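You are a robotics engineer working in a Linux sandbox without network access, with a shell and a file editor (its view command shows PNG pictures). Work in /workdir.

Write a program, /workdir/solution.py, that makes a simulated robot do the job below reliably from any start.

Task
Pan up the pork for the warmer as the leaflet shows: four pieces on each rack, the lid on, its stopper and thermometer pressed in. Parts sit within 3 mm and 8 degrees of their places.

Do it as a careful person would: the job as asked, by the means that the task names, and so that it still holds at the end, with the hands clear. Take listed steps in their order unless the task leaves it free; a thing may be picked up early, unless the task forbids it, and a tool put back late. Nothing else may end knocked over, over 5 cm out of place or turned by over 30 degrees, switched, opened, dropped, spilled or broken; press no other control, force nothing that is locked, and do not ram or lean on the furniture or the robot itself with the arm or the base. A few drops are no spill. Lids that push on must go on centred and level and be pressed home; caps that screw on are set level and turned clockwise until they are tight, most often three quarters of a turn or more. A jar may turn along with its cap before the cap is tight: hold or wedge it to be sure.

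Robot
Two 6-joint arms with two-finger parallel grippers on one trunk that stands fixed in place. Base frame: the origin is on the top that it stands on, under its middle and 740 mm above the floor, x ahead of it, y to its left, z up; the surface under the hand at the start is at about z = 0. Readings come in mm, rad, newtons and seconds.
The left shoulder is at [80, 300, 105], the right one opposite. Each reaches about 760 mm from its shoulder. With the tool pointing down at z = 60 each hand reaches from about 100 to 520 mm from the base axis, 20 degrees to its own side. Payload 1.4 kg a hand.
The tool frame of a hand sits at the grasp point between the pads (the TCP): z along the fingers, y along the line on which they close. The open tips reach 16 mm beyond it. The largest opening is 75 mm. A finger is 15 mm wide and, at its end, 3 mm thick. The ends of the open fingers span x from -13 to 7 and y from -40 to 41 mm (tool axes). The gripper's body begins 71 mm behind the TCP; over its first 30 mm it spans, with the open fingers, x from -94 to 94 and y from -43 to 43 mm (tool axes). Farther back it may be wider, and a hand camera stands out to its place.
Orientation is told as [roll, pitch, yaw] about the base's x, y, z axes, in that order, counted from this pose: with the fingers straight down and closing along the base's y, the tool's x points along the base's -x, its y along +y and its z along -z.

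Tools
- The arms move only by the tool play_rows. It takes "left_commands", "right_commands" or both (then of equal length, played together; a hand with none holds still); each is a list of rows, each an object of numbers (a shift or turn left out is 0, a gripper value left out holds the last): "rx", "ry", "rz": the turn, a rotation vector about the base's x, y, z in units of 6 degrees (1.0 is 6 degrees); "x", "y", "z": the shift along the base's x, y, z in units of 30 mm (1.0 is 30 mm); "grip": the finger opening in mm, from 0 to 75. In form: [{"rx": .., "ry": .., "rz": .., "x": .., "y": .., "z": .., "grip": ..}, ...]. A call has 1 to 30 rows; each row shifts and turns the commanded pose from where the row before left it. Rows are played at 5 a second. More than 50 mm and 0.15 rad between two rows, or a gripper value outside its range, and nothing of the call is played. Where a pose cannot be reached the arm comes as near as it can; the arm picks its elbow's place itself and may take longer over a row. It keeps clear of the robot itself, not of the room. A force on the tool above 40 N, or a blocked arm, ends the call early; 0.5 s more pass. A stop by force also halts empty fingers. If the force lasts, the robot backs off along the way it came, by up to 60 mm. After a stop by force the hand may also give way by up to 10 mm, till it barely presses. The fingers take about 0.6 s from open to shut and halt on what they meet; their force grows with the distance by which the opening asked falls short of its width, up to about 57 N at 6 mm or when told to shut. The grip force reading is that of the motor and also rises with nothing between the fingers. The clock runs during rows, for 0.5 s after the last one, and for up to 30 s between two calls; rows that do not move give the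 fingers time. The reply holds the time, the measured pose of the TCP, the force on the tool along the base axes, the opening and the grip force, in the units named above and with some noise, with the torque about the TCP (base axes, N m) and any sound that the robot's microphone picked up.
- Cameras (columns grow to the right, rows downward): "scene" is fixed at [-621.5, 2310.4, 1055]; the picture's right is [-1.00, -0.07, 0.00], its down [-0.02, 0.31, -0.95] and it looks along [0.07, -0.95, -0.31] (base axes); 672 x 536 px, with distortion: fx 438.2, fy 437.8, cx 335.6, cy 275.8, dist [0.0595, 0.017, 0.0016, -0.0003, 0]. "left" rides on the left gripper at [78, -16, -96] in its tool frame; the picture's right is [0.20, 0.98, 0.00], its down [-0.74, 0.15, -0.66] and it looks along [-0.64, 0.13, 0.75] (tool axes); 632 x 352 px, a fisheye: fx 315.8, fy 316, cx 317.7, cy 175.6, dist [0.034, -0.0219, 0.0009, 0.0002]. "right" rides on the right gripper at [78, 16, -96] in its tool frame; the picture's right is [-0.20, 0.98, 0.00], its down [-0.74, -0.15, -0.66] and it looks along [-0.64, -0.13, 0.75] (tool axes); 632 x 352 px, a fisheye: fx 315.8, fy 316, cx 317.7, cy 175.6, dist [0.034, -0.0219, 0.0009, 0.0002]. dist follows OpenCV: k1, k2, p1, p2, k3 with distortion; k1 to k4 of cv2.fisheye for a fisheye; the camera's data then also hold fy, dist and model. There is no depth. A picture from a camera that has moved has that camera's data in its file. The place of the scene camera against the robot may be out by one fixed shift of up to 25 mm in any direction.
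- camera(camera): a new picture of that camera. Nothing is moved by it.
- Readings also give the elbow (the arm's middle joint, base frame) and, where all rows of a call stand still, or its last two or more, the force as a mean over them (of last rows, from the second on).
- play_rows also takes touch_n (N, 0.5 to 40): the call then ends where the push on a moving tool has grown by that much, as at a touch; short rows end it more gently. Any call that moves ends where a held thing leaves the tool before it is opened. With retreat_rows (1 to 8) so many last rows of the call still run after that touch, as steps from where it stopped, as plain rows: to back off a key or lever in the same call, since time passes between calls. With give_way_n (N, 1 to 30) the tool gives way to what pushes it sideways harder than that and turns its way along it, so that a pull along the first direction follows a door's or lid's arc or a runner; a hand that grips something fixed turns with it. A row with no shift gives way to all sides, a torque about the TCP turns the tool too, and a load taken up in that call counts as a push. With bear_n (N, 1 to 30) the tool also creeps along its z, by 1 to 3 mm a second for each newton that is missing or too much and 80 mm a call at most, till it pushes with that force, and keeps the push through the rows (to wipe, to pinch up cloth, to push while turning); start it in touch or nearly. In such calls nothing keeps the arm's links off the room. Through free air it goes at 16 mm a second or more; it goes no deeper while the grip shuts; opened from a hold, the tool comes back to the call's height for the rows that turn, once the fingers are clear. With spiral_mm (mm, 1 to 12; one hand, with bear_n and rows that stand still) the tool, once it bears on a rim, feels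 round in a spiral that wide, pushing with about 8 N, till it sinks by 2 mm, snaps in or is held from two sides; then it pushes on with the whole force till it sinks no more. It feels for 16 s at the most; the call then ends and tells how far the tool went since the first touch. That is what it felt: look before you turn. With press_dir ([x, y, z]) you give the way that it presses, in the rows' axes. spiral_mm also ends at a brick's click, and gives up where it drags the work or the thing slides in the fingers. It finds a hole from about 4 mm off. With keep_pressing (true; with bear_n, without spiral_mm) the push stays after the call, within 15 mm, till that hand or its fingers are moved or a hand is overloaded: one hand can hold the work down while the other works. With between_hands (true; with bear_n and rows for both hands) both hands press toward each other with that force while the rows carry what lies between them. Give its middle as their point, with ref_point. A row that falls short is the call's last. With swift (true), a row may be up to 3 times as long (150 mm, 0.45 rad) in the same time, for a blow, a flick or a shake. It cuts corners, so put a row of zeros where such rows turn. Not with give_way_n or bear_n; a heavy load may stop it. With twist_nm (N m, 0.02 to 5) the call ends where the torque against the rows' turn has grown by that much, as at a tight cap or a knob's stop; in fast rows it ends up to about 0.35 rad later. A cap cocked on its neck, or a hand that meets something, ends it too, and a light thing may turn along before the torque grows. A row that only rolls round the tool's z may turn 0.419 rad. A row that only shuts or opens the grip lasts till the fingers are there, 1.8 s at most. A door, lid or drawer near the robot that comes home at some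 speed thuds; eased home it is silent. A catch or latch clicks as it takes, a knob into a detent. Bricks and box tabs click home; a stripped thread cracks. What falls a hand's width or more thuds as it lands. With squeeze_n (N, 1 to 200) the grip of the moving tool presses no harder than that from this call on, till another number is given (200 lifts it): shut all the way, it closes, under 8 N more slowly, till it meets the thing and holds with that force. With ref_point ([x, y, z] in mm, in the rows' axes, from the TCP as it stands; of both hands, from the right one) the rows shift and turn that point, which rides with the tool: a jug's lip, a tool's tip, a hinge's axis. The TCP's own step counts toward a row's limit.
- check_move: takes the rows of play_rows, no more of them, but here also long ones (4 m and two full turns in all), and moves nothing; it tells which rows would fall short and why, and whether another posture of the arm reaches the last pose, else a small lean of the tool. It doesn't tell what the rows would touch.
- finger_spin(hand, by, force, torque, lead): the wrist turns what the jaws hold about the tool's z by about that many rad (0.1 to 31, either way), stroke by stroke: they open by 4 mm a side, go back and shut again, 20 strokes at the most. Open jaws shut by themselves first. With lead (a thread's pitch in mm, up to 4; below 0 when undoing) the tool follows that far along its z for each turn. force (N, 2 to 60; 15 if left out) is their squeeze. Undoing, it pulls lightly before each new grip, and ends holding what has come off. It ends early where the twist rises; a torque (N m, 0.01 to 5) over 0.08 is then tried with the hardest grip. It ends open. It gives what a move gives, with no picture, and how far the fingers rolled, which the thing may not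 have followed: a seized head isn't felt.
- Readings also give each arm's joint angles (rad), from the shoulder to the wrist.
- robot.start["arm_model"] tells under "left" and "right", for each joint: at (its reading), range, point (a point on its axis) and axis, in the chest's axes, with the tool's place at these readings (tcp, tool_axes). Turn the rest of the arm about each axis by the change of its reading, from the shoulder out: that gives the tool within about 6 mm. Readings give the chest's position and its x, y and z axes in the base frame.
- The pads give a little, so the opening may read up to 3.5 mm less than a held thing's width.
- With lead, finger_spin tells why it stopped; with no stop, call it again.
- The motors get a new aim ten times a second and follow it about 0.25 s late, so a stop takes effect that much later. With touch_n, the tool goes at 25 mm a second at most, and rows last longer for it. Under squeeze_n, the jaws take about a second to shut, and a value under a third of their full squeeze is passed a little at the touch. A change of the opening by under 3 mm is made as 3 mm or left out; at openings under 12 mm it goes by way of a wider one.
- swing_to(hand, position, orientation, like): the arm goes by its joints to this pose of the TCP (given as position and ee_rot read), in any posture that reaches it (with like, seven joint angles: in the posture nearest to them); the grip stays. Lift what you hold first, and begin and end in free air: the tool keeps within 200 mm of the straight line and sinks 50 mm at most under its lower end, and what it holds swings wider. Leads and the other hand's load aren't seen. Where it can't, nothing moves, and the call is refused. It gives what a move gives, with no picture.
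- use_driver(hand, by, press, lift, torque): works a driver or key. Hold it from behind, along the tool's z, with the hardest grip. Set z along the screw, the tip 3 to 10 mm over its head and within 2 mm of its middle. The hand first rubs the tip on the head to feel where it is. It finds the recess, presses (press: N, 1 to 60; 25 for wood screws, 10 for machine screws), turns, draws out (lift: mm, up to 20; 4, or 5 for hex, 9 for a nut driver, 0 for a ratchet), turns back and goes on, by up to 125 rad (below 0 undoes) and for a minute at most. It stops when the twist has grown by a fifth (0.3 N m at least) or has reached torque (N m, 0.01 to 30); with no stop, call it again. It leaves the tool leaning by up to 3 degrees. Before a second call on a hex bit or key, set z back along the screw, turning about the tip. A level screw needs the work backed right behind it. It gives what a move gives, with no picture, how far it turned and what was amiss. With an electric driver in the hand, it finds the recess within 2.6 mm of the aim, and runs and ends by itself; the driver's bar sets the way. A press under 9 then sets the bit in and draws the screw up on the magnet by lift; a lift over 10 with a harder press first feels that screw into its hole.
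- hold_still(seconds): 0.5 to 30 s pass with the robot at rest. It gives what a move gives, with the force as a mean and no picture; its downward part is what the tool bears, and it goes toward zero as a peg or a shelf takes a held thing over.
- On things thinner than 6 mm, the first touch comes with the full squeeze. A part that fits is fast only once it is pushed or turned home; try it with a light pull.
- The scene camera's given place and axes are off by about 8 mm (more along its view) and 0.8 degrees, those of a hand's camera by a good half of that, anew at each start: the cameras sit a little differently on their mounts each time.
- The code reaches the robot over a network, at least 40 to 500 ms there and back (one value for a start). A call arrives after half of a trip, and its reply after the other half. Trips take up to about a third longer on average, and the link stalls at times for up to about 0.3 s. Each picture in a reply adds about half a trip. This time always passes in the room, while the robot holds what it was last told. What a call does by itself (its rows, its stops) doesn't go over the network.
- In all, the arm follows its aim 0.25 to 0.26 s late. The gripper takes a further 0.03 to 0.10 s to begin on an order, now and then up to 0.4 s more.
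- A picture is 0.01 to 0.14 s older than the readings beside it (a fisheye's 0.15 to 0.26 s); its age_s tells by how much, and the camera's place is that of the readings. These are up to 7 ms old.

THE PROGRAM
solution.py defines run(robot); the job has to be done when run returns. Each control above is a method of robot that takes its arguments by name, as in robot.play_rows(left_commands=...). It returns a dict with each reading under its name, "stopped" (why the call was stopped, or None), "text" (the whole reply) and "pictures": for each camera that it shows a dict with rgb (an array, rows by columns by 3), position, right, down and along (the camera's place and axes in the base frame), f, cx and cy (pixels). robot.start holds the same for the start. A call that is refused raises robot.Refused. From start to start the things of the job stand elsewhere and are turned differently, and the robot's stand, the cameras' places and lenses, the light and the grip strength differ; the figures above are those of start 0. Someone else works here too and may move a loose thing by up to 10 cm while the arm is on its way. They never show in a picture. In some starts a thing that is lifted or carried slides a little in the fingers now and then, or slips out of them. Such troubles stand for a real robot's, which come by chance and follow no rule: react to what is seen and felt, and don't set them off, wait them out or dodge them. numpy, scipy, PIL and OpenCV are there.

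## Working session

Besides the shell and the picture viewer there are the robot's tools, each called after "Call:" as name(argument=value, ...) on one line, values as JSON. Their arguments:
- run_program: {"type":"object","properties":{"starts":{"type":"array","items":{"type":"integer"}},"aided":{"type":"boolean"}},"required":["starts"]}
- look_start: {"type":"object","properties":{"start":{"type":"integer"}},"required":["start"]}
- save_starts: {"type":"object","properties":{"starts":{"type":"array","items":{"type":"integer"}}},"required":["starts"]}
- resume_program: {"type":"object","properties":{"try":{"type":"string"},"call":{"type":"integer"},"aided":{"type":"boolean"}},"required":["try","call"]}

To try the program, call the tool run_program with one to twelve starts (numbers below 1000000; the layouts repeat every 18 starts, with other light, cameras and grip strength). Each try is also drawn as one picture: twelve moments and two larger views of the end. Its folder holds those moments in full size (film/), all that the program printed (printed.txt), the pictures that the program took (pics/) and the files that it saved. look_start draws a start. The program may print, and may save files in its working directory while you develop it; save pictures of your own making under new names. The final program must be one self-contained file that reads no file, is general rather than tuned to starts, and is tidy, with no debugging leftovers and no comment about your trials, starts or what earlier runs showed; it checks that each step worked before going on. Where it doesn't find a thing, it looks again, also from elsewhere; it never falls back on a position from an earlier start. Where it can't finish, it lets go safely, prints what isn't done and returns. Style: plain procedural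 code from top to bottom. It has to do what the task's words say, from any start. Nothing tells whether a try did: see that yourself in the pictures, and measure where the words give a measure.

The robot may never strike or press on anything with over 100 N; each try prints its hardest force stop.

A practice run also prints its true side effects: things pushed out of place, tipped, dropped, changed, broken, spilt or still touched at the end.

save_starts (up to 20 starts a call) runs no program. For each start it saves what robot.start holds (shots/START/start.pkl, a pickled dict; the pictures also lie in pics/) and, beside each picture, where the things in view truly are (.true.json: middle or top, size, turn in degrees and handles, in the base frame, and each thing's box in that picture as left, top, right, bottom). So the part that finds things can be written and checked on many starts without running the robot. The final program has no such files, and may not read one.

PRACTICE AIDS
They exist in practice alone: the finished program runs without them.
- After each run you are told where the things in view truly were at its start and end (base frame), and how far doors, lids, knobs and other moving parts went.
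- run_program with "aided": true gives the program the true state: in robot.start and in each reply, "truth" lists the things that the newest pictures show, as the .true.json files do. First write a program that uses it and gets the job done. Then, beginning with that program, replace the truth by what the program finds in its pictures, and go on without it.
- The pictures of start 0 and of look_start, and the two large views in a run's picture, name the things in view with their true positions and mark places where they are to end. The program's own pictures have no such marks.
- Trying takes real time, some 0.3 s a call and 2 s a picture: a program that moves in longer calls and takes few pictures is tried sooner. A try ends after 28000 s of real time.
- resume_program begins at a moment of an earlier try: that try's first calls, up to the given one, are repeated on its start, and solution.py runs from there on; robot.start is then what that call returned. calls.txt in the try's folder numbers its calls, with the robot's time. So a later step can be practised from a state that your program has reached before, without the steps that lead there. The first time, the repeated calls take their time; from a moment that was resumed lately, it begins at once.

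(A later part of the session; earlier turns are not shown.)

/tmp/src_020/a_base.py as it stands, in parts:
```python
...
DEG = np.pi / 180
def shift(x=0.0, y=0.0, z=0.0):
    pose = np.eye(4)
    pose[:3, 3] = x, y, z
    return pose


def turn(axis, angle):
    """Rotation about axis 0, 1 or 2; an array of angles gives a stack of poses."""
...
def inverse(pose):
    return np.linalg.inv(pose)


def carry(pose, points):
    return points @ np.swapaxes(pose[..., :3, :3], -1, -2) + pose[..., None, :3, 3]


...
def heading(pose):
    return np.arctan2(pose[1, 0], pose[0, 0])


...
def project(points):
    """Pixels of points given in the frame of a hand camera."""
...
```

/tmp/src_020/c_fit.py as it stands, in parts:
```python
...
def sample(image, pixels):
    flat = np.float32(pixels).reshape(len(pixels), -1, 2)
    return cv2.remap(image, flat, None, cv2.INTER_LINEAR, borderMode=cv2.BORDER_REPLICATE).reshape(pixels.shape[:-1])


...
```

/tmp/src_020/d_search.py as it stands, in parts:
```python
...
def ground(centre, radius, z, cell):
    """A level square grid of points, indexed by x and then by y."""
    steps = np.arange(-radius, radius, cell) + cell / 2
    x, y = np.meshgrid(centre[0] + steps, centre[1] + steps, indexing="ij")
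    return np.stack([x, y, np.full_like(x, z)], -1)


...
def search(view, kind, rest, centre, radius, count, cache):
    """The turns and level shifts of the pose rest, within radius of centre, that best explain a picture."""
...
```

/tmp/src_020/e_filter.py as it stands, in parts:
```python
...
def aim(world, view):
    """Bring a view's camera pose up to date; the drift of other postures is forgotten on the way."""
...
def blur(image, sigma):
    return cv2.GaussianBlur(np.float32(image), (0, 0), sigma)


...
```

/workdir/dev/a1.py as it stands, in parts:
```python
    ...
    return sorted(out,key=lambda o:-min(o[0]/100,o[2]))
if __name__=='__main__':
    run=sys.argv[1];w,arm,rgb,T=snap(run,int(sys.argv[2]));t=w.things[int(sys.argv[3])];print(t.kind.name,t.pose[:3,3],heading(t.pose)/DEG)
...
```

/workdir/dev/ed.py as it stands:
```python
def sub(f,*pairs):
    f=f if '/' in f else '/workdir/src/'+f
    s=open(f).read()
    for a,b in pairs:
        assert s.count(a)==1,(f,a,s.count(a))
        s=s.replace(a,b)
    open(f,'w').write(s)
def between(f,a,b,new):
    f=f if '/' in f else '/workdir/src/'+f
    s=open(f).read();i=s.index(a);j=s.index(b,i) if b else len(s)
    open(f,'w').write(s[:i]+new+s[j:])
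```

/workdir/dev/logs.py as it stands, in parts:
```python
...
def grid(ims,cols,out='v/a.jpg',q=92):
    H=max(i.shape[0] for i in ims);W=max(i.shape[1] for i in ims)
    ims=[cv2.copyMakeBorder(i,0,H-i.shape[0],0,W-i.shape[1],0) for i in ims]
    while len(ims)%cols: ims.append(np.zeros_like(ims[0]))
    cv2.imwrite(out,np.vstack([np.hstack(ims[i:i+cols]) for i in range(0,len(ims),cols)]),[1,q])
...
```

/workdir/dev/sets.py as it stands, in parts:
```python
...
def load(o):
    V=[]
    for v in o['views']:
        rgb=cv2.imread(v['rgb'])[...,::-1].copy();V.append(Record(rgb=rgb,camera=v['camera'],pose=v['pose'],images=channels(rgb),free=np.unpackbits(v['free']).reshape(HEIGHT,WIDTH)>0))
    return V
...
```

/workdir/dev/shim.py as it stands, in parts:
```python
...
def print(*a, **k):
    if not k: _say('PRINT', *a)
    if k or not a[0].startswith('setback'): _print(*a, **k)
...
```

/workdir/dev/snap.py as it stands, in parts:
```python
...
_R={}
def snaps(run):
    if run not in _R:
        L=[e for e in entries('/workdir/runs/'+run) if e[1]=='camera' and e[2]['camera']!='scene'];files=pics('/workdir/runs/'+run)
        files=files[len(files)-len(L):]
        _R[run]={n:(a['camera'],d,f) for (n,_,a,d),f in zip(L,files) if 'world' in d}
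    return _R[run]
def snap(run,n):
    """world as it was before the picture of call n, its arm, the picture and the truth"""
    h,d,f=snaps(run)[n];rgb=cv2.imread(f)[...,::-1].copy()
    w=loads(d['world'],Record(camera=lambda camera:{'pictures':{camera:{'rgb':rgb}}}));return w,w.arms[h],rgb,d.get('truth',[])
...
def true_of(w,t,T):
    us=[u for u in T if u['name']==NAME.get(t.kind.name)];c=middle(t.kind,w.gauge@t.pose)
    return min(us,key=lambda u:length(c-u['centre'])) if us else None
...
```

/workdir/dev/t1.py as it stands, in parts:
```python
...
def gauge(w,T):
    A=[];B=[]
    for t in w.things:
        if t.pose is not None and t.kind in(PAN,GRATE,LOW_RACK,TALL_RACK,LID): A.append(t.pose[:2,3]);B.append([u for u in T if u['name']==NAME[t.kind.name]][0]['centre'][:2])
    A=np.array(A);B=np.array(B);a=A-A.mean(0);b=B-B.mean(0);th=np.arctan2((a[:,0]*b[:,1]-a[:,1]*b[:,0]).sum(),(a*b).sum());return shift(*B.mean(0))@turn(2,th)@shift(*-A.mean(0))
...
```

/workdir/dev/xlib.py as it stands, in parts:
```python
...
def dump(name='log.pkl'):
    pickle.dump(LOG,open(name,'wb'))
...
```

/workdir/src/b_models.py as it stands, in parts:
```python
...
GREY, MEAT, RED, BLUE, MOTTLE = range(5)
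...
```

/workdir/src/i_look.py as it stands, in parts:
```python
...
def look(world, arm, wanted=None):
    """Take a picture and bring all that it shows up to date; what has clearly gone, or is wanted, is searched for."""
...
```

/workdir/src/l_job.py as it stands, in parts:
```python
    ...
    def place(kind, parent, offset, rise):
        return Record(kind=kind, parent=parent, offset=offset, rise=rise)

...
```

View /workdir/v/a.jpg

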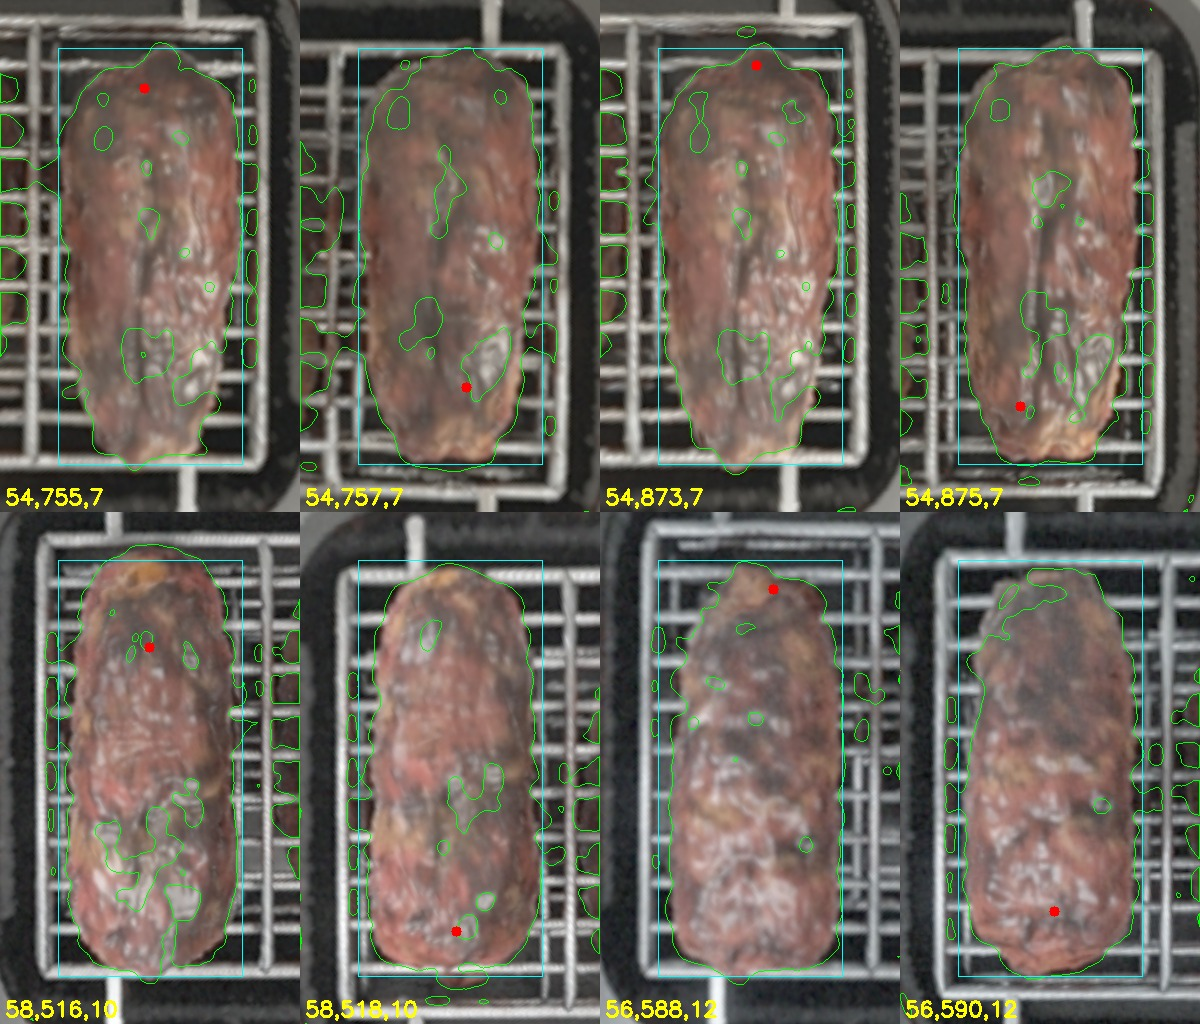

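```bash
cd /workdir; cat > dev/m2.py <<'E'
# dataset of measuring views of placed pieces in the true frame of the piece
from snap import *
import snap as S,sys,re,glob
out=[]
for p in sorted(glob.glob('/workdir/runs/'+sys.argv[1]+'*')):
    run=os.path.basename(p);L=open(p+'/dev.txt').read().split('\n');pend=[];jobs=[]
    for l in L:
        if 'MEASURE' in l: pend.append(int(l.split()[0][1:]))
        m=re.search(r'INSPECT pork (\d+)',l)
        if m:
            if 'TRUE' in l: jobs+=[(c,int(m[1]),pend[-1]) for c in pend]
            pend=[]
    pool={}
    for c,i,last in jobs:
        w,arm,rgb,T=snap(run,c);t=w.things[i]
        if not t.place: continue
        v=look(w,arm);aim(w,v);r=t.place.parent;u=true_of(w,t,T);q=true_of(w,r,T)
        if u is None or q is None: continue
        y=heading(w.gauge@r.pose);d=(q['yaw']*DEG-y+np.pi/2)%np.pi-np.pi/2;y+=d*(abs(d)>.7*DEG)
        rel=turn(2,-y)[:3,:3]@(np.array(u['centre'])-q['centre'])
        P=r.pose@shift(rel[0],rel[1],t.place.offset[2,3])@turn(2,u['yaw']*DEG-y)
        g=ground((0,0),64,18,.5)[:,68:-68];px=project(carry(inverse(v.camera)@P,g))
        im=np.dstack([sample(np.float32(rgb[...,k]),px) for k in (2,1,0)]).astype(np.uint8)
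        out.append(dict(run=run,c=c,i=i,last=last,im=im,meat=np.float16(sample(v.images[MEAT],px)),eye=(inverse(P)@v.camera)[:3,3],tilt=u['tilt'],rack=r.kind.name,est=(inverse(P)@t.pose)[:3,3],dyaw=d/DEG,hand=arm.hand,slot=t.place.offset[0,3],sgn=np.sign(P[:3,0]@r.pose[:3,1])))
    S._R.clear();print(run,len(out),flush=True)
pickle.dump(out,open(sys.argv[2],'wb'))
E
(OMP_NUM_THREADS=1 python3 dev/m2.py 021_start5 /tmp/m2a.pkl > /tmp/m2a.txt 2>&1 &); OMP_NUM_THREADS=1 python3 dev/m2.py 021_start6 /tmp/m2b.pkl; sleep 20; cat /tmp/m2a.txt
```

```text
021_start60 32
021_start61 66
021_start62 94
021_start63 132
021_start64 154
021_start65 184
021_start54 40
021_start55 68
021_start56 90
021_start57 110
021_start58 132
021_start59 160
```

```bash
cd /workdir; cat > dev/m3.py <<'E'
from lib import *
D=pickle.load(open('/tmp/m2a.pkl','rb'))+pickle.load(open('/tmp/m2b.pkl','rb'))
G=ground((0,0),64,18,.5)[:,68:-68]
def spots_of(d):
    meat=d['meat']>.5;labels=cv2.connectedComponents(cv2.morphologyEx(np.uint8(meat),cv2.MORPH_OPEN,np.ones((5,5))))[1]
    return labels==np.bincount(labels[labels>0],minlength=2).argmax()
P={}
for d in D:
    m=spots_of(d);s=G[m][:,:2];d['m']=m;d['lo'],d['hi']=s.min(0),s.max(0)
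    P.setdefault((d['run'][-2:],d['i']),{}).setdefault(d['last'],[]).append(d)
if __name__=='__main__':
    ims=[]
    for k,v in P.items():
        rows=[]
        for last,ds in v.items():
            a=[d for d in ds if d['eye'][0]<0];b=[d for d in ds if d['eye'][0]>0]
            if a and b: rows.append((a[0]['lo'][0],b[0]['hi'][0],ds[-1]['sgn']))
        if not rows: continue
        r=np.array(rows);d=ds[0];print(k,d['rack'][:3],d['tilt'],'sgn',r[:,2].astype(int),'mid',r[:,:2].mean(1).round(1),'len',(r[:,1]-r[:,0]).round(1)) if 0 else None
        im=(255*(d['im']/255)**.6).astype(np.uint8);cv2.rectangle(im,(60-46,128-104),(60+46,128+104),(255,255,0),1)
        cv2.putText(im,f"{k[0]}/{k[1]} {d['rack'][0]}",(2,12),0,.45,(0,255,255),1);cv2.putText(im,'%.1f %d'%(r[:,:2].mean(),len(r)),(2,250),0,.5,(0,255,255),1)
        ims.append((r[:,:2].mean(),im))
    ims.sort(key=lambda a:a[0]);grid([i for _,i in ims],16)
    print(len(ims),np.array([m for m,_ in ims]).round(1))
E
OMP_NUM_THREADS=1 python3 dev/m3.py
```

```text
96 [-2.4 -1.8 -1.2 -1.  -0.9 -0.8 -0.8 -0.6 -0.6 -0.6 -0.6 -0.6 -0.5 -0.5 -0.5 -0.5 -0.5 -0.5 -0.5 -0.4 -0.4 -0.4 -0.4 -0.2 -0.2 -0.2 -0.2 -0.2 -0.2 -0.2 -0.2 -0.2 -0.1 -0.1 -0.1 -0.1 -0.1  0.   0.
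  0.   0.   0.   0.   0.   0.   0.   0.   0.   0.   0.1  0.1  0.1  0.1  0.2  0.2  0.2  0.2  0.2  0.2  0.2  0.2  0.2  0.2  0.3  0.4  0.4  0.4  0.4  0.5  0.5  0.5  0.5  0.6  0.6  0.6  0.6  0.6  0.8
  0.8  0.8  0.8  0.8  0.8  0.8  0.8  0.9  1.   1.   1.2  1.2  1.2  1.5  1.9  2.   2.3  2.4]
```

View /workdir/v/a.jpg

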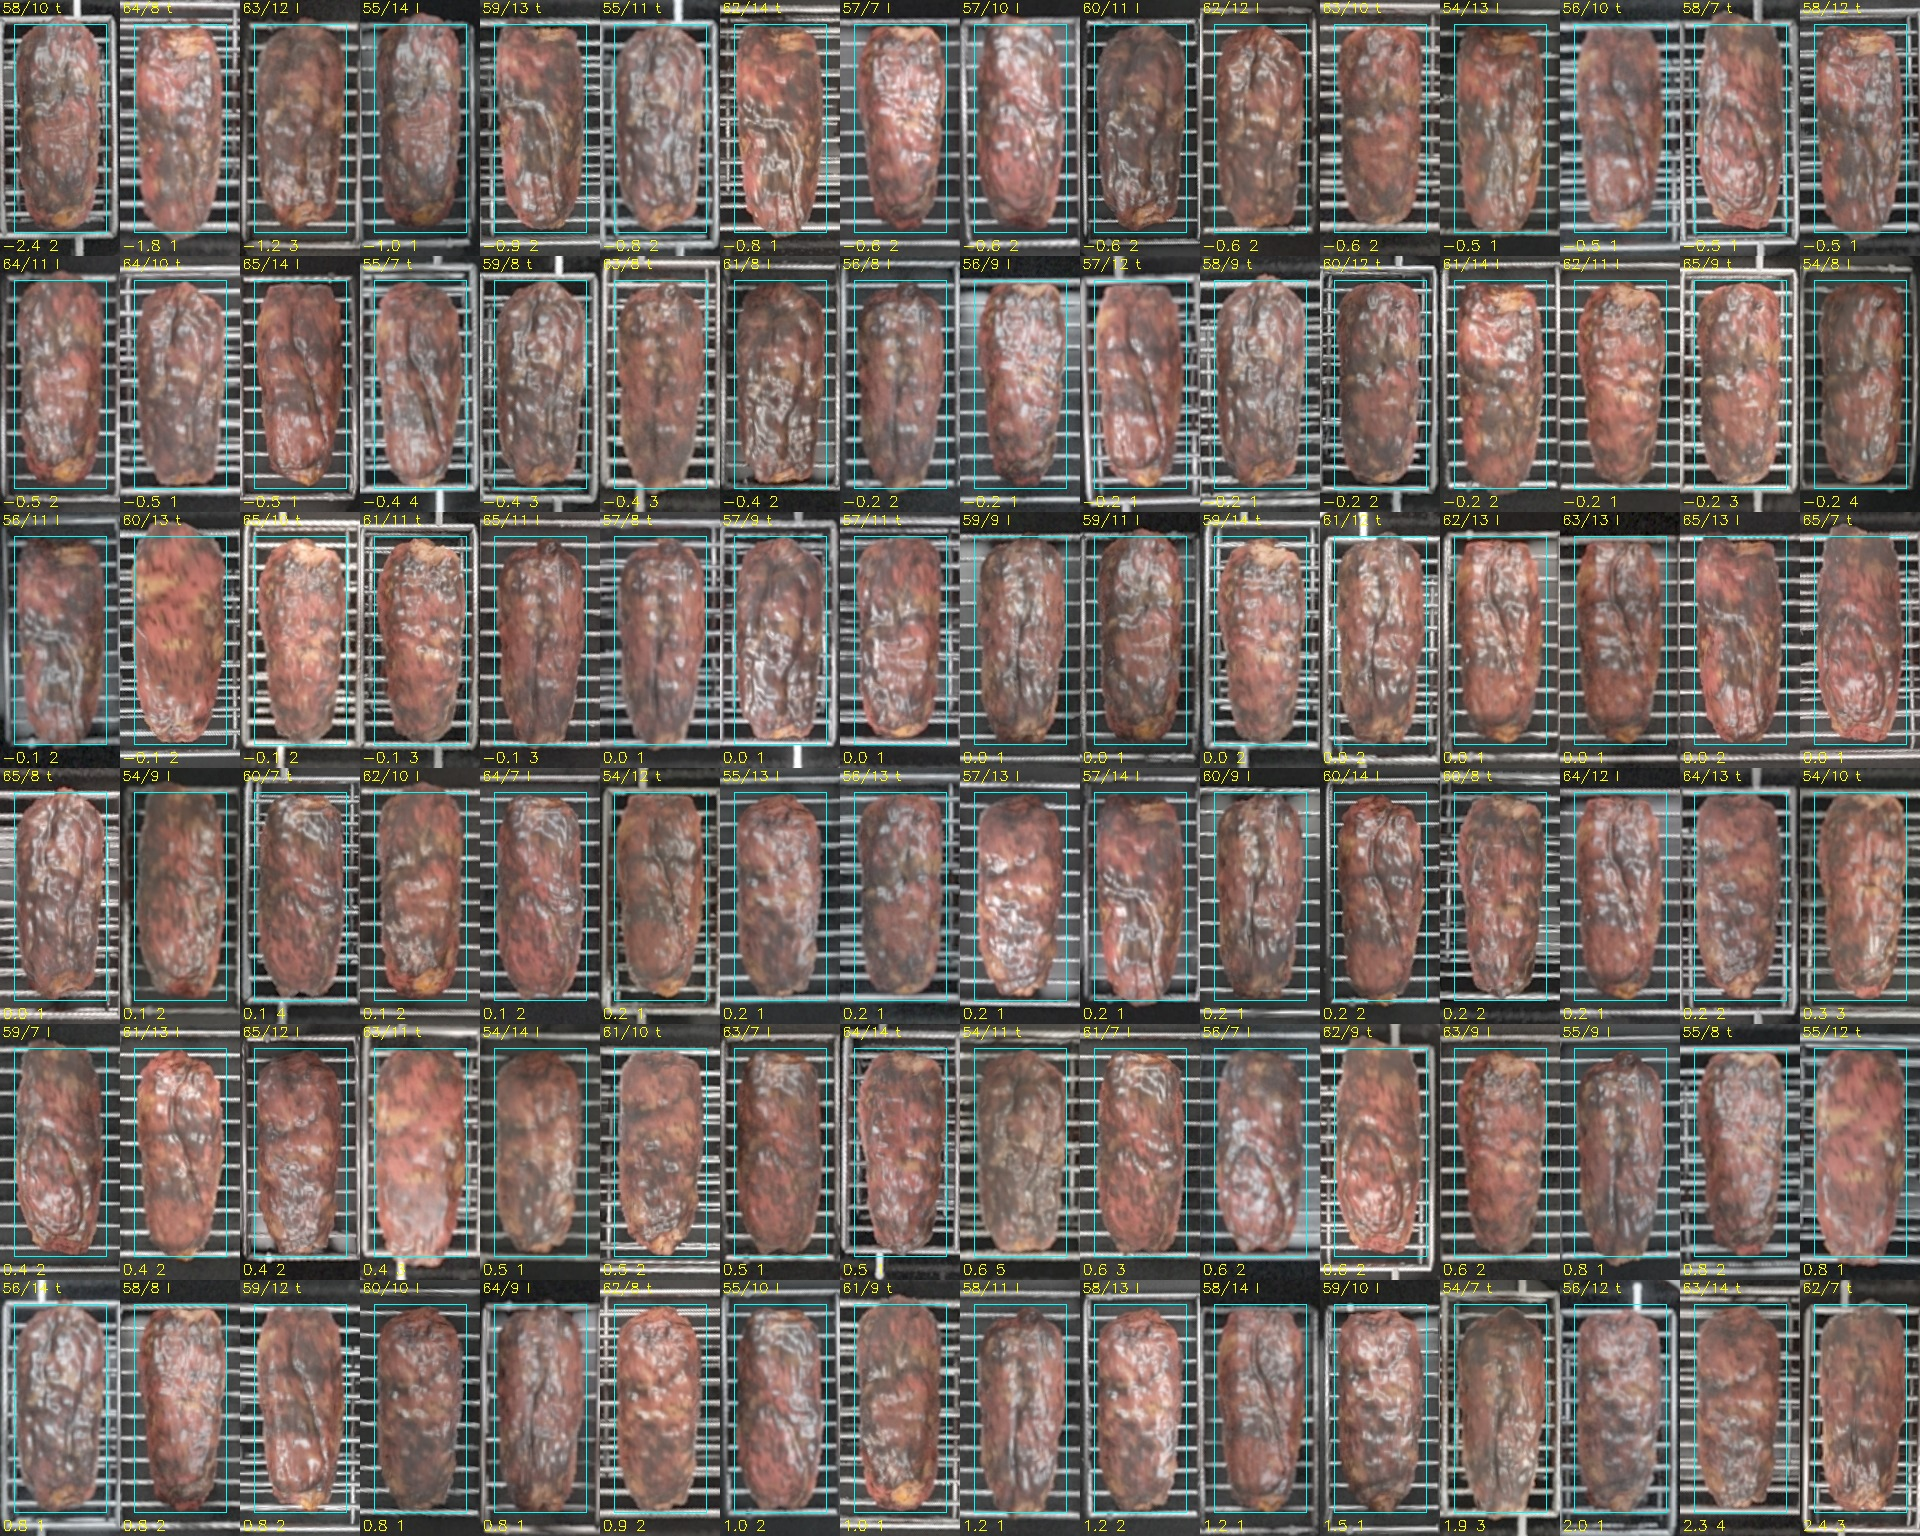

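```bash
cd /workdir; cat > dev/m4.py <<'E'
from m3 import *
R={}
for k,v in P.items():
    for last,ds in v.items():
        a=[d for d in ds if d['eye'][0]<0];b=[d for d in ds if d['eye'][0]>0]
        if a and b:
            d=ds[-1];mid=(a[0]['lo'][0]+b[0]['hi'][0])/2
            R.setdefault((k[0],d['rack']),[]).append((d['slot'],mid*d['sgn'],d['dyaw'],k[1],d['est'][0]*d['sgn']))
res=[]
for k,r in R.items():
    r=np.array(r);A=np.c_[np.ones(len(r)),r[:,0]*DEG];c=np.linalg.lstsq(A,r[:,1],rcond=None)[0];e=r[:,1]-A@c;res+=list(e)
    print(k,'a %.1f b(deg) %.2f'%tuple(c),'truth-est yaw',r[:,2].round(1),'res',e.round(1))
print(np.std(res))
E
OMP_NUM_THREADS=1 python3 dev/m4.py
```

```text
('54', 'low rack') a -0.0 b(deg) 0.12 truth-est yaw [0.3 0.2 0.2 0.3 0.2 0.3 0.5 0.4] res [-0.3 -0.3  0.2  0.5  0.3 -0.5 -0.4  0.4]
('54', 'tall rack') a -0.6 b(deg) -0.47 truth-est yaw [0.2 0.2 0.2 0.3 0.4 0.4 0.4 0.3 0.2 0.3 0.4 0.2] res [-0.3 -1.  -0.  -0.2 -0.5  0.5  2.2  0.9  1.4 -2.6 -0.1 -0.5]
('55', 'low rack') a -0.2 b(deg) 0.49 truth-est yaw [-0.5 -0.6 -0.6 -0.6 -0.5] res [-0.2  0.6 -0.4 -0.4  0.3]
('55', 'tall rack') a 0.1 b(deg) 0.36 truth-est yaw [-0.5 -0.5 -0.5 -0.5 -0.5 -0.4 -0.5 -0.5 -0.4] res [ 0.1 -0.4  0.8  0.1  0.2 -1.3  0.5 -0.5  0.4]
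('56', 'low rack') a 0.3 b(deg) -0.06 truth-est yaw [-0.  -0.   0.   0.   0.   0.2  0.1] res [ 0.5  0.3  0.1 -0.4 -0.  -0.4 -0.2]
('56', 'tall rack') a -0.9 b(deg) -0.28 truth-est yaw [0.2 0.1 0.1 0.2] res [ 0.2 -0.6  0.8 -0.4]
('57', 'low rack') a -0.5 b(deg) -0.05 truth-est yaw [ 0.  -0.1 -0.1  0.  -0.  -0. ] res [-0.  -0.3  0.1 -0.2  0.3  0.1]
('57', 'tall rack') a -0.1 b(deg) -0.06 truth-est yaw [0.2 0.3 0.4 0.3] res [ 0.1 -0.   0.  -0.1]
('58', 'low rack') a -1.1 b(deg) -0.03 truth-est yaw [-0.2 -0.2 -0.2 -0.3 -0.3 -0.2] res [-0.2  0.8 -0.1  0.  -0.5 -0.1]
('58', 'tall rack') a 0.7 b(deg) 0.77 truth-est yaw [0.3 0.4 0.3 0.3 0.4] res [ 0.2  0.1  0.9 -0.4 -0.8]
('59', 'low rack') a -0.1 b(deg) 0.26 truth-est yaw [0.2 0.1 0.1 0.  0. ] res [ 0.5  0.8 -0.1 -0.9 -0.4]
('59', 'tall rack') a 0.1 b(deg) -0.01 truth-est yaw [0.2 0.1 0.1 0.2 0.3 0.2 0.2 0.3 0.3] res [ 0.2  0.9 -0.1  0.9  0.4 -0.6 -1.4 -0.1 -0.1]
('60', 'low rack') a -0.5 b(deg) -0.12 truth-est yaw [-0.3 -0.4 -0.3 -0.2 -0.3 -0.3] res [ 0.1 -0.2 -0.1  0.2  0.2 -0.3]
('60', 'tall rack') a 0.1 b(deg) 0.12 truth-est yaw [0.5 0.5 0.5 0.5 0.4 0.4 0.5 0.4 0.4 0.5] res [-0.1 -0.1 -0.4  0.6  0.6 -0.4 -0.  -0.   0.3 -0.5]
('61', 'low rack') a -0.3 b(deg) -0.18 truth-est yaw [0.5 0.5 0.4 0.5 0.4 0.4 0.3 0.4 0.4] res [-0.1  0.2 -0.6  0.4  0.1 -0.6  0.2 -0.   0.5]
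('61', 'tall rack') a 0.3 b(deg) -0.01 truth-est yaw [0.5 0.4 0.3 0.3 0.2 0.3 0.4 0.3] res [ 0.7  0.5 -0.  -0.   0.2 -0.8 -0.3 -0.3]
('62', 'low rack') a -0.2 b(deg) 0.15 truth-est yaw [-0.1 -0.1 -0.1 -0.1  0.  -0. ] res [ 0.1  0.3 -0.1 -0.2  0.  -0. ]
('62', 'tall rack') a 0.7 b(deg) 0.60 truth-est yaw [-0.2 -0.1 -0.1 -0.1 -0.1  0.   0.  -0.1] res [-1.   1.   2.  -1.2 -1.   1.7  0.4 -1.8]
('63', 'low rack') a 0.7 b(deg) -0.20 truth-est yaw [-0.1 -0.2 -0.2 -0.2 -0.4 -0.4 -0.5] res [ 0.2  0.2 -0.1  1.2 -0.6 -0.1 -0.8]
('63', 'tall rack') a 1.1 b(deg) -0.18 truth-est yaw [0.4 0.6 0.4 0.5 0.2 0.1 0.3 0.3 0.4 0.4 0.6 0.5] res [-1.1 -1.1 -0.6 -1.2  0.6  0.  -0.2 -0.7  0.8  3.1  0.1  0.6]
('64', 'low rack') a 0.4 b(deg) 0.05 truth-est yaw [0.2 0.2 0.3 0.4 0.4 0.3] res [-0.9  0.4  0.3  0.2  0.2 -0.2]
('64', 'tall rack') a 0.7 b(deg) 0.20 truth-est yaw [-0.4 -0.3 -0.3 -0.2 -0.3] res [ 0.9 -0.1  0.4 -0.6 -0.6]
('65', 'low rack') a -0.0 b(deg) 0.17 truth-est yaw [-0.1 -0.1 -0.3 -0.1 -0.4 -0.3 -0.3 -0.3] res [ 0.2 -0.8  0.2  0.3 -0.4  0.2  0.2  0.2]
('65', 'tall rack') a 0.1 b(deg) 0.04 truth-est yaw [0.2 0.2 0.1 0.1 0.3 0.3 0.4] res [-0.1 -0.2  0.5  0.3 -0.7 -0.6  0.7]
0.6608735935774241
```

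```bash
cd /workdir; cat > dev/m5.py <<'E'
from m3 import *
for d in D: d['e']=(d['hi'][0]-52) if d['eye'][0]>0 else (-52-d['lo'][0])
for r in ('low rack','tall rack'):
    e=np.array([d['e'] for d in D if d['rack']==r]);print(r,len(e),e.mean().round(2),e.std().round(2),np.percentile(e,[0,2,10,50,90,98,100]))
ims=[]
for d in sorted(D,key=lambda d:d['e']):
    if d['e']>2.2 or d['e']<-2.2:
        im=cv2.resize((255*(d['im']/255)**.6).astype(np.uint8),None,fx=2,fy=2,interpolation=cv2.INTER_CUBIC)
        cs,_=cv2.findContours(cv2.resize(np.uint8(d['m']),None,fx=2,fy=2,interpolation=0),cv2.RETR_LIST,cv2.CHAIN_APPROX_NONE);cv2.drawContours(im,cs,-1,(0,255,0),1)
        cv2.rectangle(im,(120-92,256-208),(120+92,256+208),(255,255,0),1)
        if d['eye'][0]>0: im=im[::-1,::-1].copy()
        im=im[:220];cv2.putText(im,f"{d['run'][-2:]}/{d['i']}/{d['c']} {d['rack'][0]} {d['e']:.1f}",(2,195),0,.55,(0,255,255),2);cv2.putText(im,str(d['eye'].round().astype(int)),(2,215),0,.55,(0,255,255),2);ims.append(im)
grid(ims,7)
E
OMP_NUM_THREADS=1 python3 dev/m5.py
```

```text
low rack 158 0.14 0.72 [-1.75 -1.25 -0.75  0.25  0.9   1.75  2.75]
tall rack 186 0.73 1.46 [-5.75 -1.4  -0.5   0.75  2.25  3.75  8.75]
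```

View /workdir/v/a.jpg

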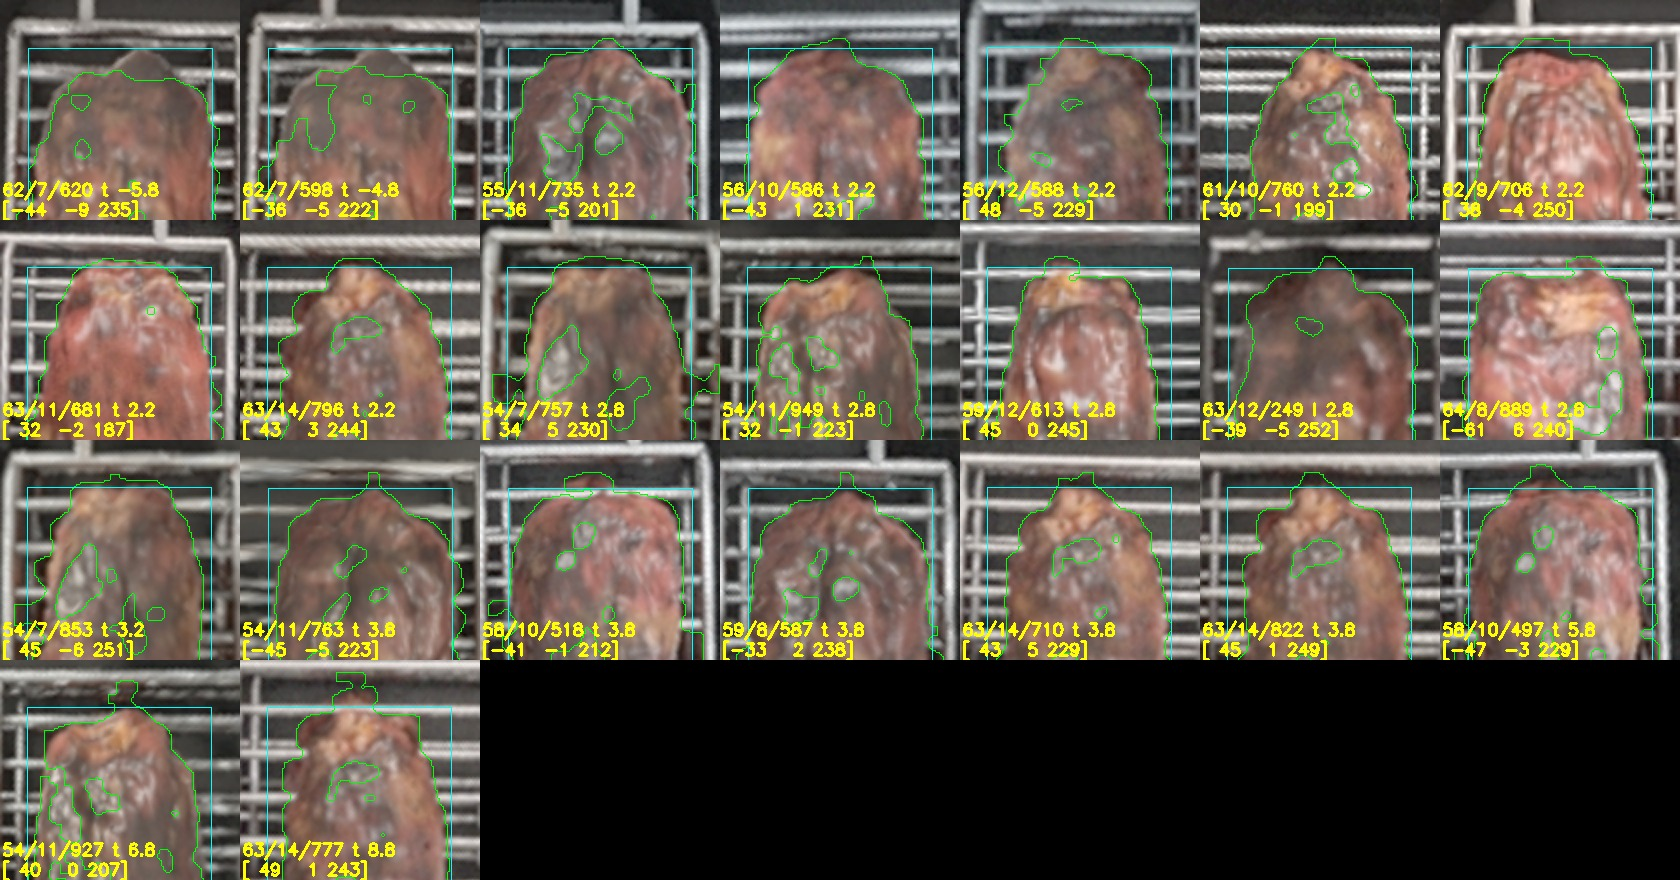

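```bash
cd /workdir; python3 - <<'E'
import sys;sys.path.insert(0,'dev')
from ed import *
sub('/workdir/dev/m2.py',("meat=np.float16(","cast=cast_of(rgb),rgb=np.float16(np.dstack([sample(blur(rgb,.7)[...,k],px) for k in range(3)])),rel=inverse(v.camera)@P,file=snaps(run)[c][2],meat=np.float16("),
("out=[]\n","out=[]\ndef cast_of(rgb):\n    redness=np.log(blur(rgb,.7)+12)@np.float32([1,-1.6,.6]);return np.median(redness[np.abs(redness-np.percentile(redness[::5],30))<.1])\n"))
E
(OMP_NUM_THREADS=1 python3 dev/m2.py 021_start5 /tmp/m2a.pkl > /tmp/m2a.txt 2>&1 &); OMP_NUM_THREADS=1 python3 dev/m2.py 021_start6 /tmp/m2b.pkl >/dev/null; sleep 15
cat > dev/m6.py <<'E'
from m3 import *
for d in D:
    rgb=np.float32(d['rgb']);d['red']=np.log(rgb+12)@np.float32([1,-1.6,.6])-d['cast'];d['R']=rgb[...,0];d['grey']=rgb.mean(2);d['lin']=rgb@np.float32([np.exp(-d['cast']),-1.6,.6])
PAIRS=[]
for k,v in P.items():
    for last,ds in v.items():
        a=[d for d in ds if d['eye'][0]<0];b=[d for d in ds if d['eye'][0]>0]
        if a and b: PAIRS.append((a[0],b[0]))
def biggest(mask,n=5):
    labels=cv2.connectedComponents(cv2.morphologyEx(np.uint8(mask),cv2.MORPH_OPEN,np.ones((n,n))))[1]
    return labels==np.bincount(labels[labels>0],minlength=2).argmax()
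def evaluate(f,name=''):
    for d in D:
        d['m2']=f(d);s=G[d['m2']][:,:2];d['lo2'],d['hi2']=s.min(0),s.max(0)
    out=name
    for r in ('low rack','tall rack'):
        X=np.array([(a['lo2'][0],b['hi2'][0]) for a,b in PAIRS if a['rack']==r]);L=X[:,1]-X[:,0];M=X.mean(1)
        Y=np.array([(d['lo2'][1],d['hi2'][1]) for d in D if d['rack']==r])
        out+=f" | {r[0]} len {L.mean():.1f}±{L.std():.2f} mid {M.std():.2f} max {np.abs(M).max():.1f} n>1.5 {(np.abs(M)>1.5).sum()} w {np.diff(Y).mean():.1f}±{np.diff(Y).std():.2f} my {Y.mean(1).std():.2f}"
    print(out,flush=True)
if __name__=='__main__':
    evaluate(lambda d:d['m'],'old')
    for fr in (.35,.45,.55,.65):
        evaluate(lambda d:biggest((d['meat']>.5)&(d['R']>fr*np.median(d['R'][d['m']]))),f'R{fr}')
    for fr in (.2,.3,.4,.5):
        evaluate(lambda d:biggest((d['meat']>.5)&(d['lin']>fr*np.median(d['lin'][d['m']]))),f'lin{fr}')
    for th in (.08,.1):
      for fr in (.45,.55,.65):
        evaluate(lambda d:biggest((blur(d['red'],1.5)>th)&(d['R']>fr*np.median(d['R'][d['m']]))),f'th{th} R{fr}')
E
OMP_NUM_THREADS=1 python3 dev/m6.py
```

```text
old | l len 104.3±0.56 mid 0.66 max 2.2 n>1.5 1 w 45.9±1.21 my 0.73 | t len 105.5±1.82 mid 1.12 max 4.2 n>1.5 12 w 47.6±3.01 my 1.27
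R0.35 | l len 103.4±0.58 mid 0.67 max 1.8 n>1.5 1 w 45.1±1.02 my 0.56 | t len 104.0±1.15 mid 0.85 max 3.8 n>1.5 6 w 45.8±1.72 my 0.89
R0.45 | l len 102.2±1.12 mid 0.87 max 3.5 n>1.5 3 w 44.7±0.99 my 0.54 | t len 103.4±1.09 mid 0.81 max 3.5 n>1.5 6 w 45.3±1.48 my 0.84
R0.55 | l len 100.6±2.33 mid 1.44 max 4.5 n>1.5 14 w 44.4±1.07 my 0.55 | t len 102.5±1.80 mid 1.11 max 3.5 n>1.5 12 w 44.9±1.45 my 0.81
R0.65 | l len 97.6±3.98 mid 2.31 max 6.0 n>1.5 35 w 43.9±1.35 my 0.65 | t len 101.2±2.99 mid 1.77 max 6.2 n>1.5 22 w 44.2±1.90 my 0.96
lin0.2 | l len 104.0±0.46 mid 0.65 max 1.8 n>1.5 2 w 45.4±1.13 my 0.63 | t len 104.8±1.53 mid 0.95 max 3.8 n>1.5 8 w 46.6±2.21 my 1.12
lin0.3 | l len 103.4±0.50 mid 0.64 max 1.5 n>1.5 0 w 45.0±1.02 my 0.58 | t len 104.1±1.20 mid 0.84 max 3.8 n>1.5 5 w 45.7±1.67 my 0.92
lin0.4 | l len 102.8±0.60 mid 0.67 max 1.5 n>1.5 0 w 44.6±1.08 my 0.58 | t len 103.4±1.52 mid 1.02 max 3.5 n>1.5 8 w 45.1±1.46 my 0.88
lin0.5 | l len 101.8±1.88 mid 1.07 max 3.8 n>1.5 6 w 44.1±1.14 my 0.59 | t len 102.6±1.96 mid 1.19 max 3.5 n>1.5 13 w 44.6±1.43 my 0.87
th0.08 R0.45 | l len 102.4±1.15 mid 0.88 max 3.5 n>1.5 3 w 45.2±1.03 my 0.56 | t len 103.9±1.08 mid 0.72 max 2.0 n>1.5 2 w 46.2±1.69 my 0.84
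th0.08 R0.55 | l len 100.6±2.33 mid 1.43 max 4.5 n>1.5 14 w 44.9±1.07 my 0.56 | t len 102.9±1.53 mid 0.93 max 3.2 n>1.5 9 w 45.7±1.57 my 0.81
th0.08 R0.65 | l len 98.0±3.58 mid 2.34 max 6.0 n>1.5 33 w 44.4±1.37 my 0.68 | t len 101.5±2.85 mid 1.66 max 6.2 n>1.5 18 w 45.0±1.89 my 0.94
th0.1 R0.45 | l len 102.3±1.14 mid 0.88 max 3.5 n>1.5 3 w 45.0±1.00 my 0.54 | t len 103.7±1.08 mid 0.78 max 3.0 n>1.5 3 w 45.7±1.55 my 0.84
th0.1 R0.55 | l len 100.6±2.34 mid 1.44 max 4.5 n>1.5 14 w 44.6±1.04 my 0.55 | t len 102.7±1.72 mid 1.05 max 3.2 n>1.5 11 w 45.3±1.49 my 0.80
th0.1 R0.65 | l len 97.9±3.66 mid 2.35 max 6.0 n>1.5 34 w 44.1±1.38 my 0.66 | t len 101.4±2.80 mid 1.66 max 6.2 n>1.5 20 w 44.6±1.79 my 0.94
```

```bash
cd /workdir; cat > dev/m7.py <<'E'
from m6 import *
for th in (.05,.065,.08,.1):
  for fr in (.3,.35,.4):
    evaluate(lambda d:biggest((blur(d['red'],1.5)>th)&(d['R']>fr*np.median(d['R'][d['m']]))),f'th{th} R{fr}')
for th in (.06,.08):
  for fl in (.2,.25,.3):
    evaluate(lambda d:biggest((blur(d['red'],1.5)>th)&(blur(d['lin'],1)>fl*np.median(d['lin'][d['m']]))),f'th{th} lin{fl}')
for th in (.06,.08):
  for k in (.3,.6):
   for fl in (.25,.3,.35):
    def f(d):
        s=blur(d['lin']/np.median(d['lin'][d['m']])*(1-k)+k*d['R']/np.median(d['R'][d['m']]),1)
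        return biggest((blur(d['red'],1.5)>th)&(s>fl))
    evaluate(f,f'th{th} mix{k} {fl}')
E
OMP_NUM_THREADS=1 python3 dev/m7.py
```

```text
th0.05 R0.3 | l len 104.6±0.70 mid 0.65 max 1.5 n>1.5 0 w 46.9±1.48 my 0.78 | t len 106.2±2.12 mid 1.18 max 3.5 n>1.5 16 w 49.9±3.20 my 1.37
th0.05 R0.35 | l len 103.8±0.77 mid 0.70 max 1.8 n>1.5 1 w 46.5±1.32 my 0.70 | t len 105.4±1.85 mid 1.07 max 3.5 n>1.5 12 w 48.9±2.93 my 1.24
th0.05 R0.4 | l len 103.1±0.89 mid 0.74 max 2.2 n>1.5 2 w 46.2±1.27 my 0.68 | t len 104.7±1.66 mid 0.93 max 2.5 n>1.5 8 w 48.2±2.47 my 1.12
th0.065 R0.3 | l len 104.4±0.64 mid 0.65 max 1.5 n>1.5 0 w 46.3±1.21 my 0.65 | t len 105.6±1.67 mid 0.91 max 3.2 n>1.5 7 w 48.3±2.56 my 1.10
th0.065 R0.35 | l len 103.7±0.74 mid 0.69 max 1.8 n>1.5 1 w 46.0±1.08 my 0.58 | t len 105.0±1.48 mid 0.90 max 3.2 n>1.5 6 w 47.6±2.24 my 1.04
th0.065 R0.4 | l len 103.0±0.86 mid 0.74 max 2.2 n>1.5 2 w 45.8±1.05 my 0.59 | t len 104.4±1.29 mid 0.78 max 2.2 n>1.5 3 w 47.2±2.06 my 0.96
th0.08 R0.3 | l len 104.3±0.61 mid 0.63 max 1.5 n>1.5 0 w 46.0±1.06 my 0.60 | t len 105.1±1.25 mid 0.80 max 3.2 n>1.5 3 w 47.4±2.26 my 1.02
th0.08 R0.35 | l len 103.6±0.69 mid 0.68 max 1.8 n>1.5 1 w 45.7±1.02 my 0.55 | t len 104.6±1.12 mid 0.76 max 2.0 n>1.5 3 w 46.9±1.98 my 0.93
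th0.08 R0.4 | l len 103.0±0.88 mid 0.74 max 2.5 n>1.5 2 w 45.5±1.02 my 0.54 | t len 104.2±1.12 mid 0.73 max 2.0 n>1.5 3 w 46.5±1.82 my 0.89
th0.1 R0.3 | l len 104.1±0.51 mid 0.63 max 1.5 n>1.5 0 w 45.6±1.05 my 0.58 | t len 104.7±1.17 mid 0.82 max 3.5 n>1.5 6 w 46.7±1.95 my 1.03
th0.1 R0.35 | l len 103.5±0.63 mid 0.67 max 1.8 n>1.5 1 w 45.4±1.00 my 0.56 | t len 104.3±1.10 mid 0.82 max 3.2 n>1.5 5 w 46.3±1.76 my 0.90
th0.1 R0.4 | l len 103.0±0.89 mid 0.75 max 2.8 n>1.5 2 w 45.2±1.03 my 0.54 | t len 104.0±1.10 mid 0.78 max 3.0 n>1.5 3 w 46.0±1.64 my 0.86
th0.06 lin0.2 | l len 104.3±0.52 mid 0.63 max 1.5 n>1.5 0 w 46.1±1.12 my 0.67 | t len 106.0±1.85 mid 1.02 max 3.2 n>1.5 11 w 48.0±2.62 my 1.20
th0.06 lin0.25 | l len 103.9±0.56 mid 0.63 max 1.5 n>1.5 0 w 45.7±1.06 my 0.59 | t len 105.2±1.65 mid 0.91 max 3.2 n>1.5 8 w 47.0±2.19 my 1.12
th0.06 lin0.3 | l len 103.5±0.54 mid 0.64 max 1.5 n>1.5 0 w 45.3±1.10 my 0.57 | t len 104.6±1.36 mid 0.87 max 3.5 n>1.5 6 w 46.4±1.99 my 1.04
th0.08 lin0.2 | l len 104.3±0.52 mid 0.63 max 1.5 n>1.5 0 w 46.1±1.12 my 0.67 | t len 105.7±1.67 mid 0.92 max 3.2 n>1.5 6 w 47.7±2.54 my 1.18
th0.08 lin0.25 | l len 103.9±0.56 mid 0.63 max 1.5 n>1.5 0 w 45.6±1.04 my 0.59 | t len 105.1±1.54 mid 0.85 max 3.2 n>1.5 4 w 46.8±2.11 my 1.11
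th0.08 lin0.3 | l len 103.5±0.54 mid 0.64 max 1.5 n>1.5 0 w 45.3±1.09 my 0.57 | t len 104.5±1.39 mid 0.87 max 3.5 n>1.5 5 w 46.3±1.90 my 1.02
th0.06 mix0.3 0.25 | l len 104.1±0.51 mid 0.64 max 1.5 n>1.5 0 w 46.2±1.11 my 0.65 | t len 106.1±2.02 mid 0.96 max 3.2 n>1.5 8 w 48.3±2.65 my 1.18
th0.06 mix0.3 0.3 | l len 103.7±0.54 mid 0.63 max 1.5 n>1.5 0 w 45.8±1.06 my 0.58 | t len 105.2±1.57 mid 0.86 max 2.2 n>1.5 7 w 47.4±2.17 my 1.05
th0.06 mix0.3 0.35 | l len 103.3±0.52 mid 0.66 max 1.5 n>1.5 0 w 45.5±1.04 my 0.57 | t len 104.7±1.37 mid 0.81 max 2.2 n>1.5 5 w 46.8±2.03 my 1.01
th0.06 mix0.6 0.25 | l len 104.6±0.71 mid 0.64 max 1.5 n>1.5 0 w 46.6±1.19 my 0.71 | t len 106.9±2.38 mid 1.09 max 3.2 n>1.5 12 w 49.4±3.00 my 1.30
th0.06 mix0.6 0.3 | l len 104.0±0.55 mid 0.63 max 1.2 n>1.5 0 w 46.2±1.10 my 0.64 | t len 105.8±1.89 mid 0.93 max 2.5 n>1.5 8 w 48.4±2.58 my 1.18
th0.06 mix0.6 0.35 | l len 103.5±0.56 mid 0.67 max 1.5 n>1.5 0 w 45.9±1.04 my 0.57 | t len 105.1±1.53 mid 0.85 max 2.2 n>1.5 5 w 47.6±2.35 my 1.03
th0.08 mix0.3 0.25 | l len 104.1±0.50 mid 0.64 max 1.5 n>1.5 0 w 46.0±1.05 my 0.63 | t len 105.6±1.70 mid 0.86 max 3.2 n>1.5 4 w 47.7±2.42 my 1.14
th0.08 mix0.3 0.3 | l len 103.7±0.54 mid 0.63 max 1.5 n>1.5 0 w 45.6±1.04 my 0.56 | t len 105.0±1.29 mid 0.74 max 2.0 n>1.5 2 w 46.9±2.02 my 1.03
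th0.08 mix0.3 0.35 | l len 103.3±0.52 mid 0.66 max 1.5 n>1.5 0 w 45.3±1.03 my 0.56 | t len 104.5±1.11 mid 0.70 max 2.0 n>1.5 3 w 46.4±1.88 my 0.98
th0.08 mix0.6 0.25 | l len 104.5±0.65 mid 0.63 max 1.5 n>1.5 0 w 46.2±1.11 my 0.66 | t len 106.1±1.67 mid 0.95 max 3.2 n>1.5 6 w 48.2±2.64 my 1.20
th0.08 mix0.6 0.3 | l len 104.0±0.54 mid 0.62 max 1.2 n>1.5 0 w 45.9±1.05 my 0.61 | t len 105.3±1.37 mid 0.75 max 1.8 n>1.5 4 w 47.4±2.16 my 1.06
th0.08 mix0.6 0.35 | l len 103.5±0.56 mid 0.67 max 1.5 n>1.5 0 w 45.6±1.02 my 0.56 | t len 104.8±1.17 mid 0.72 max 1.8 n>1.5 2 w 46.8±1.97 my 0.99
```

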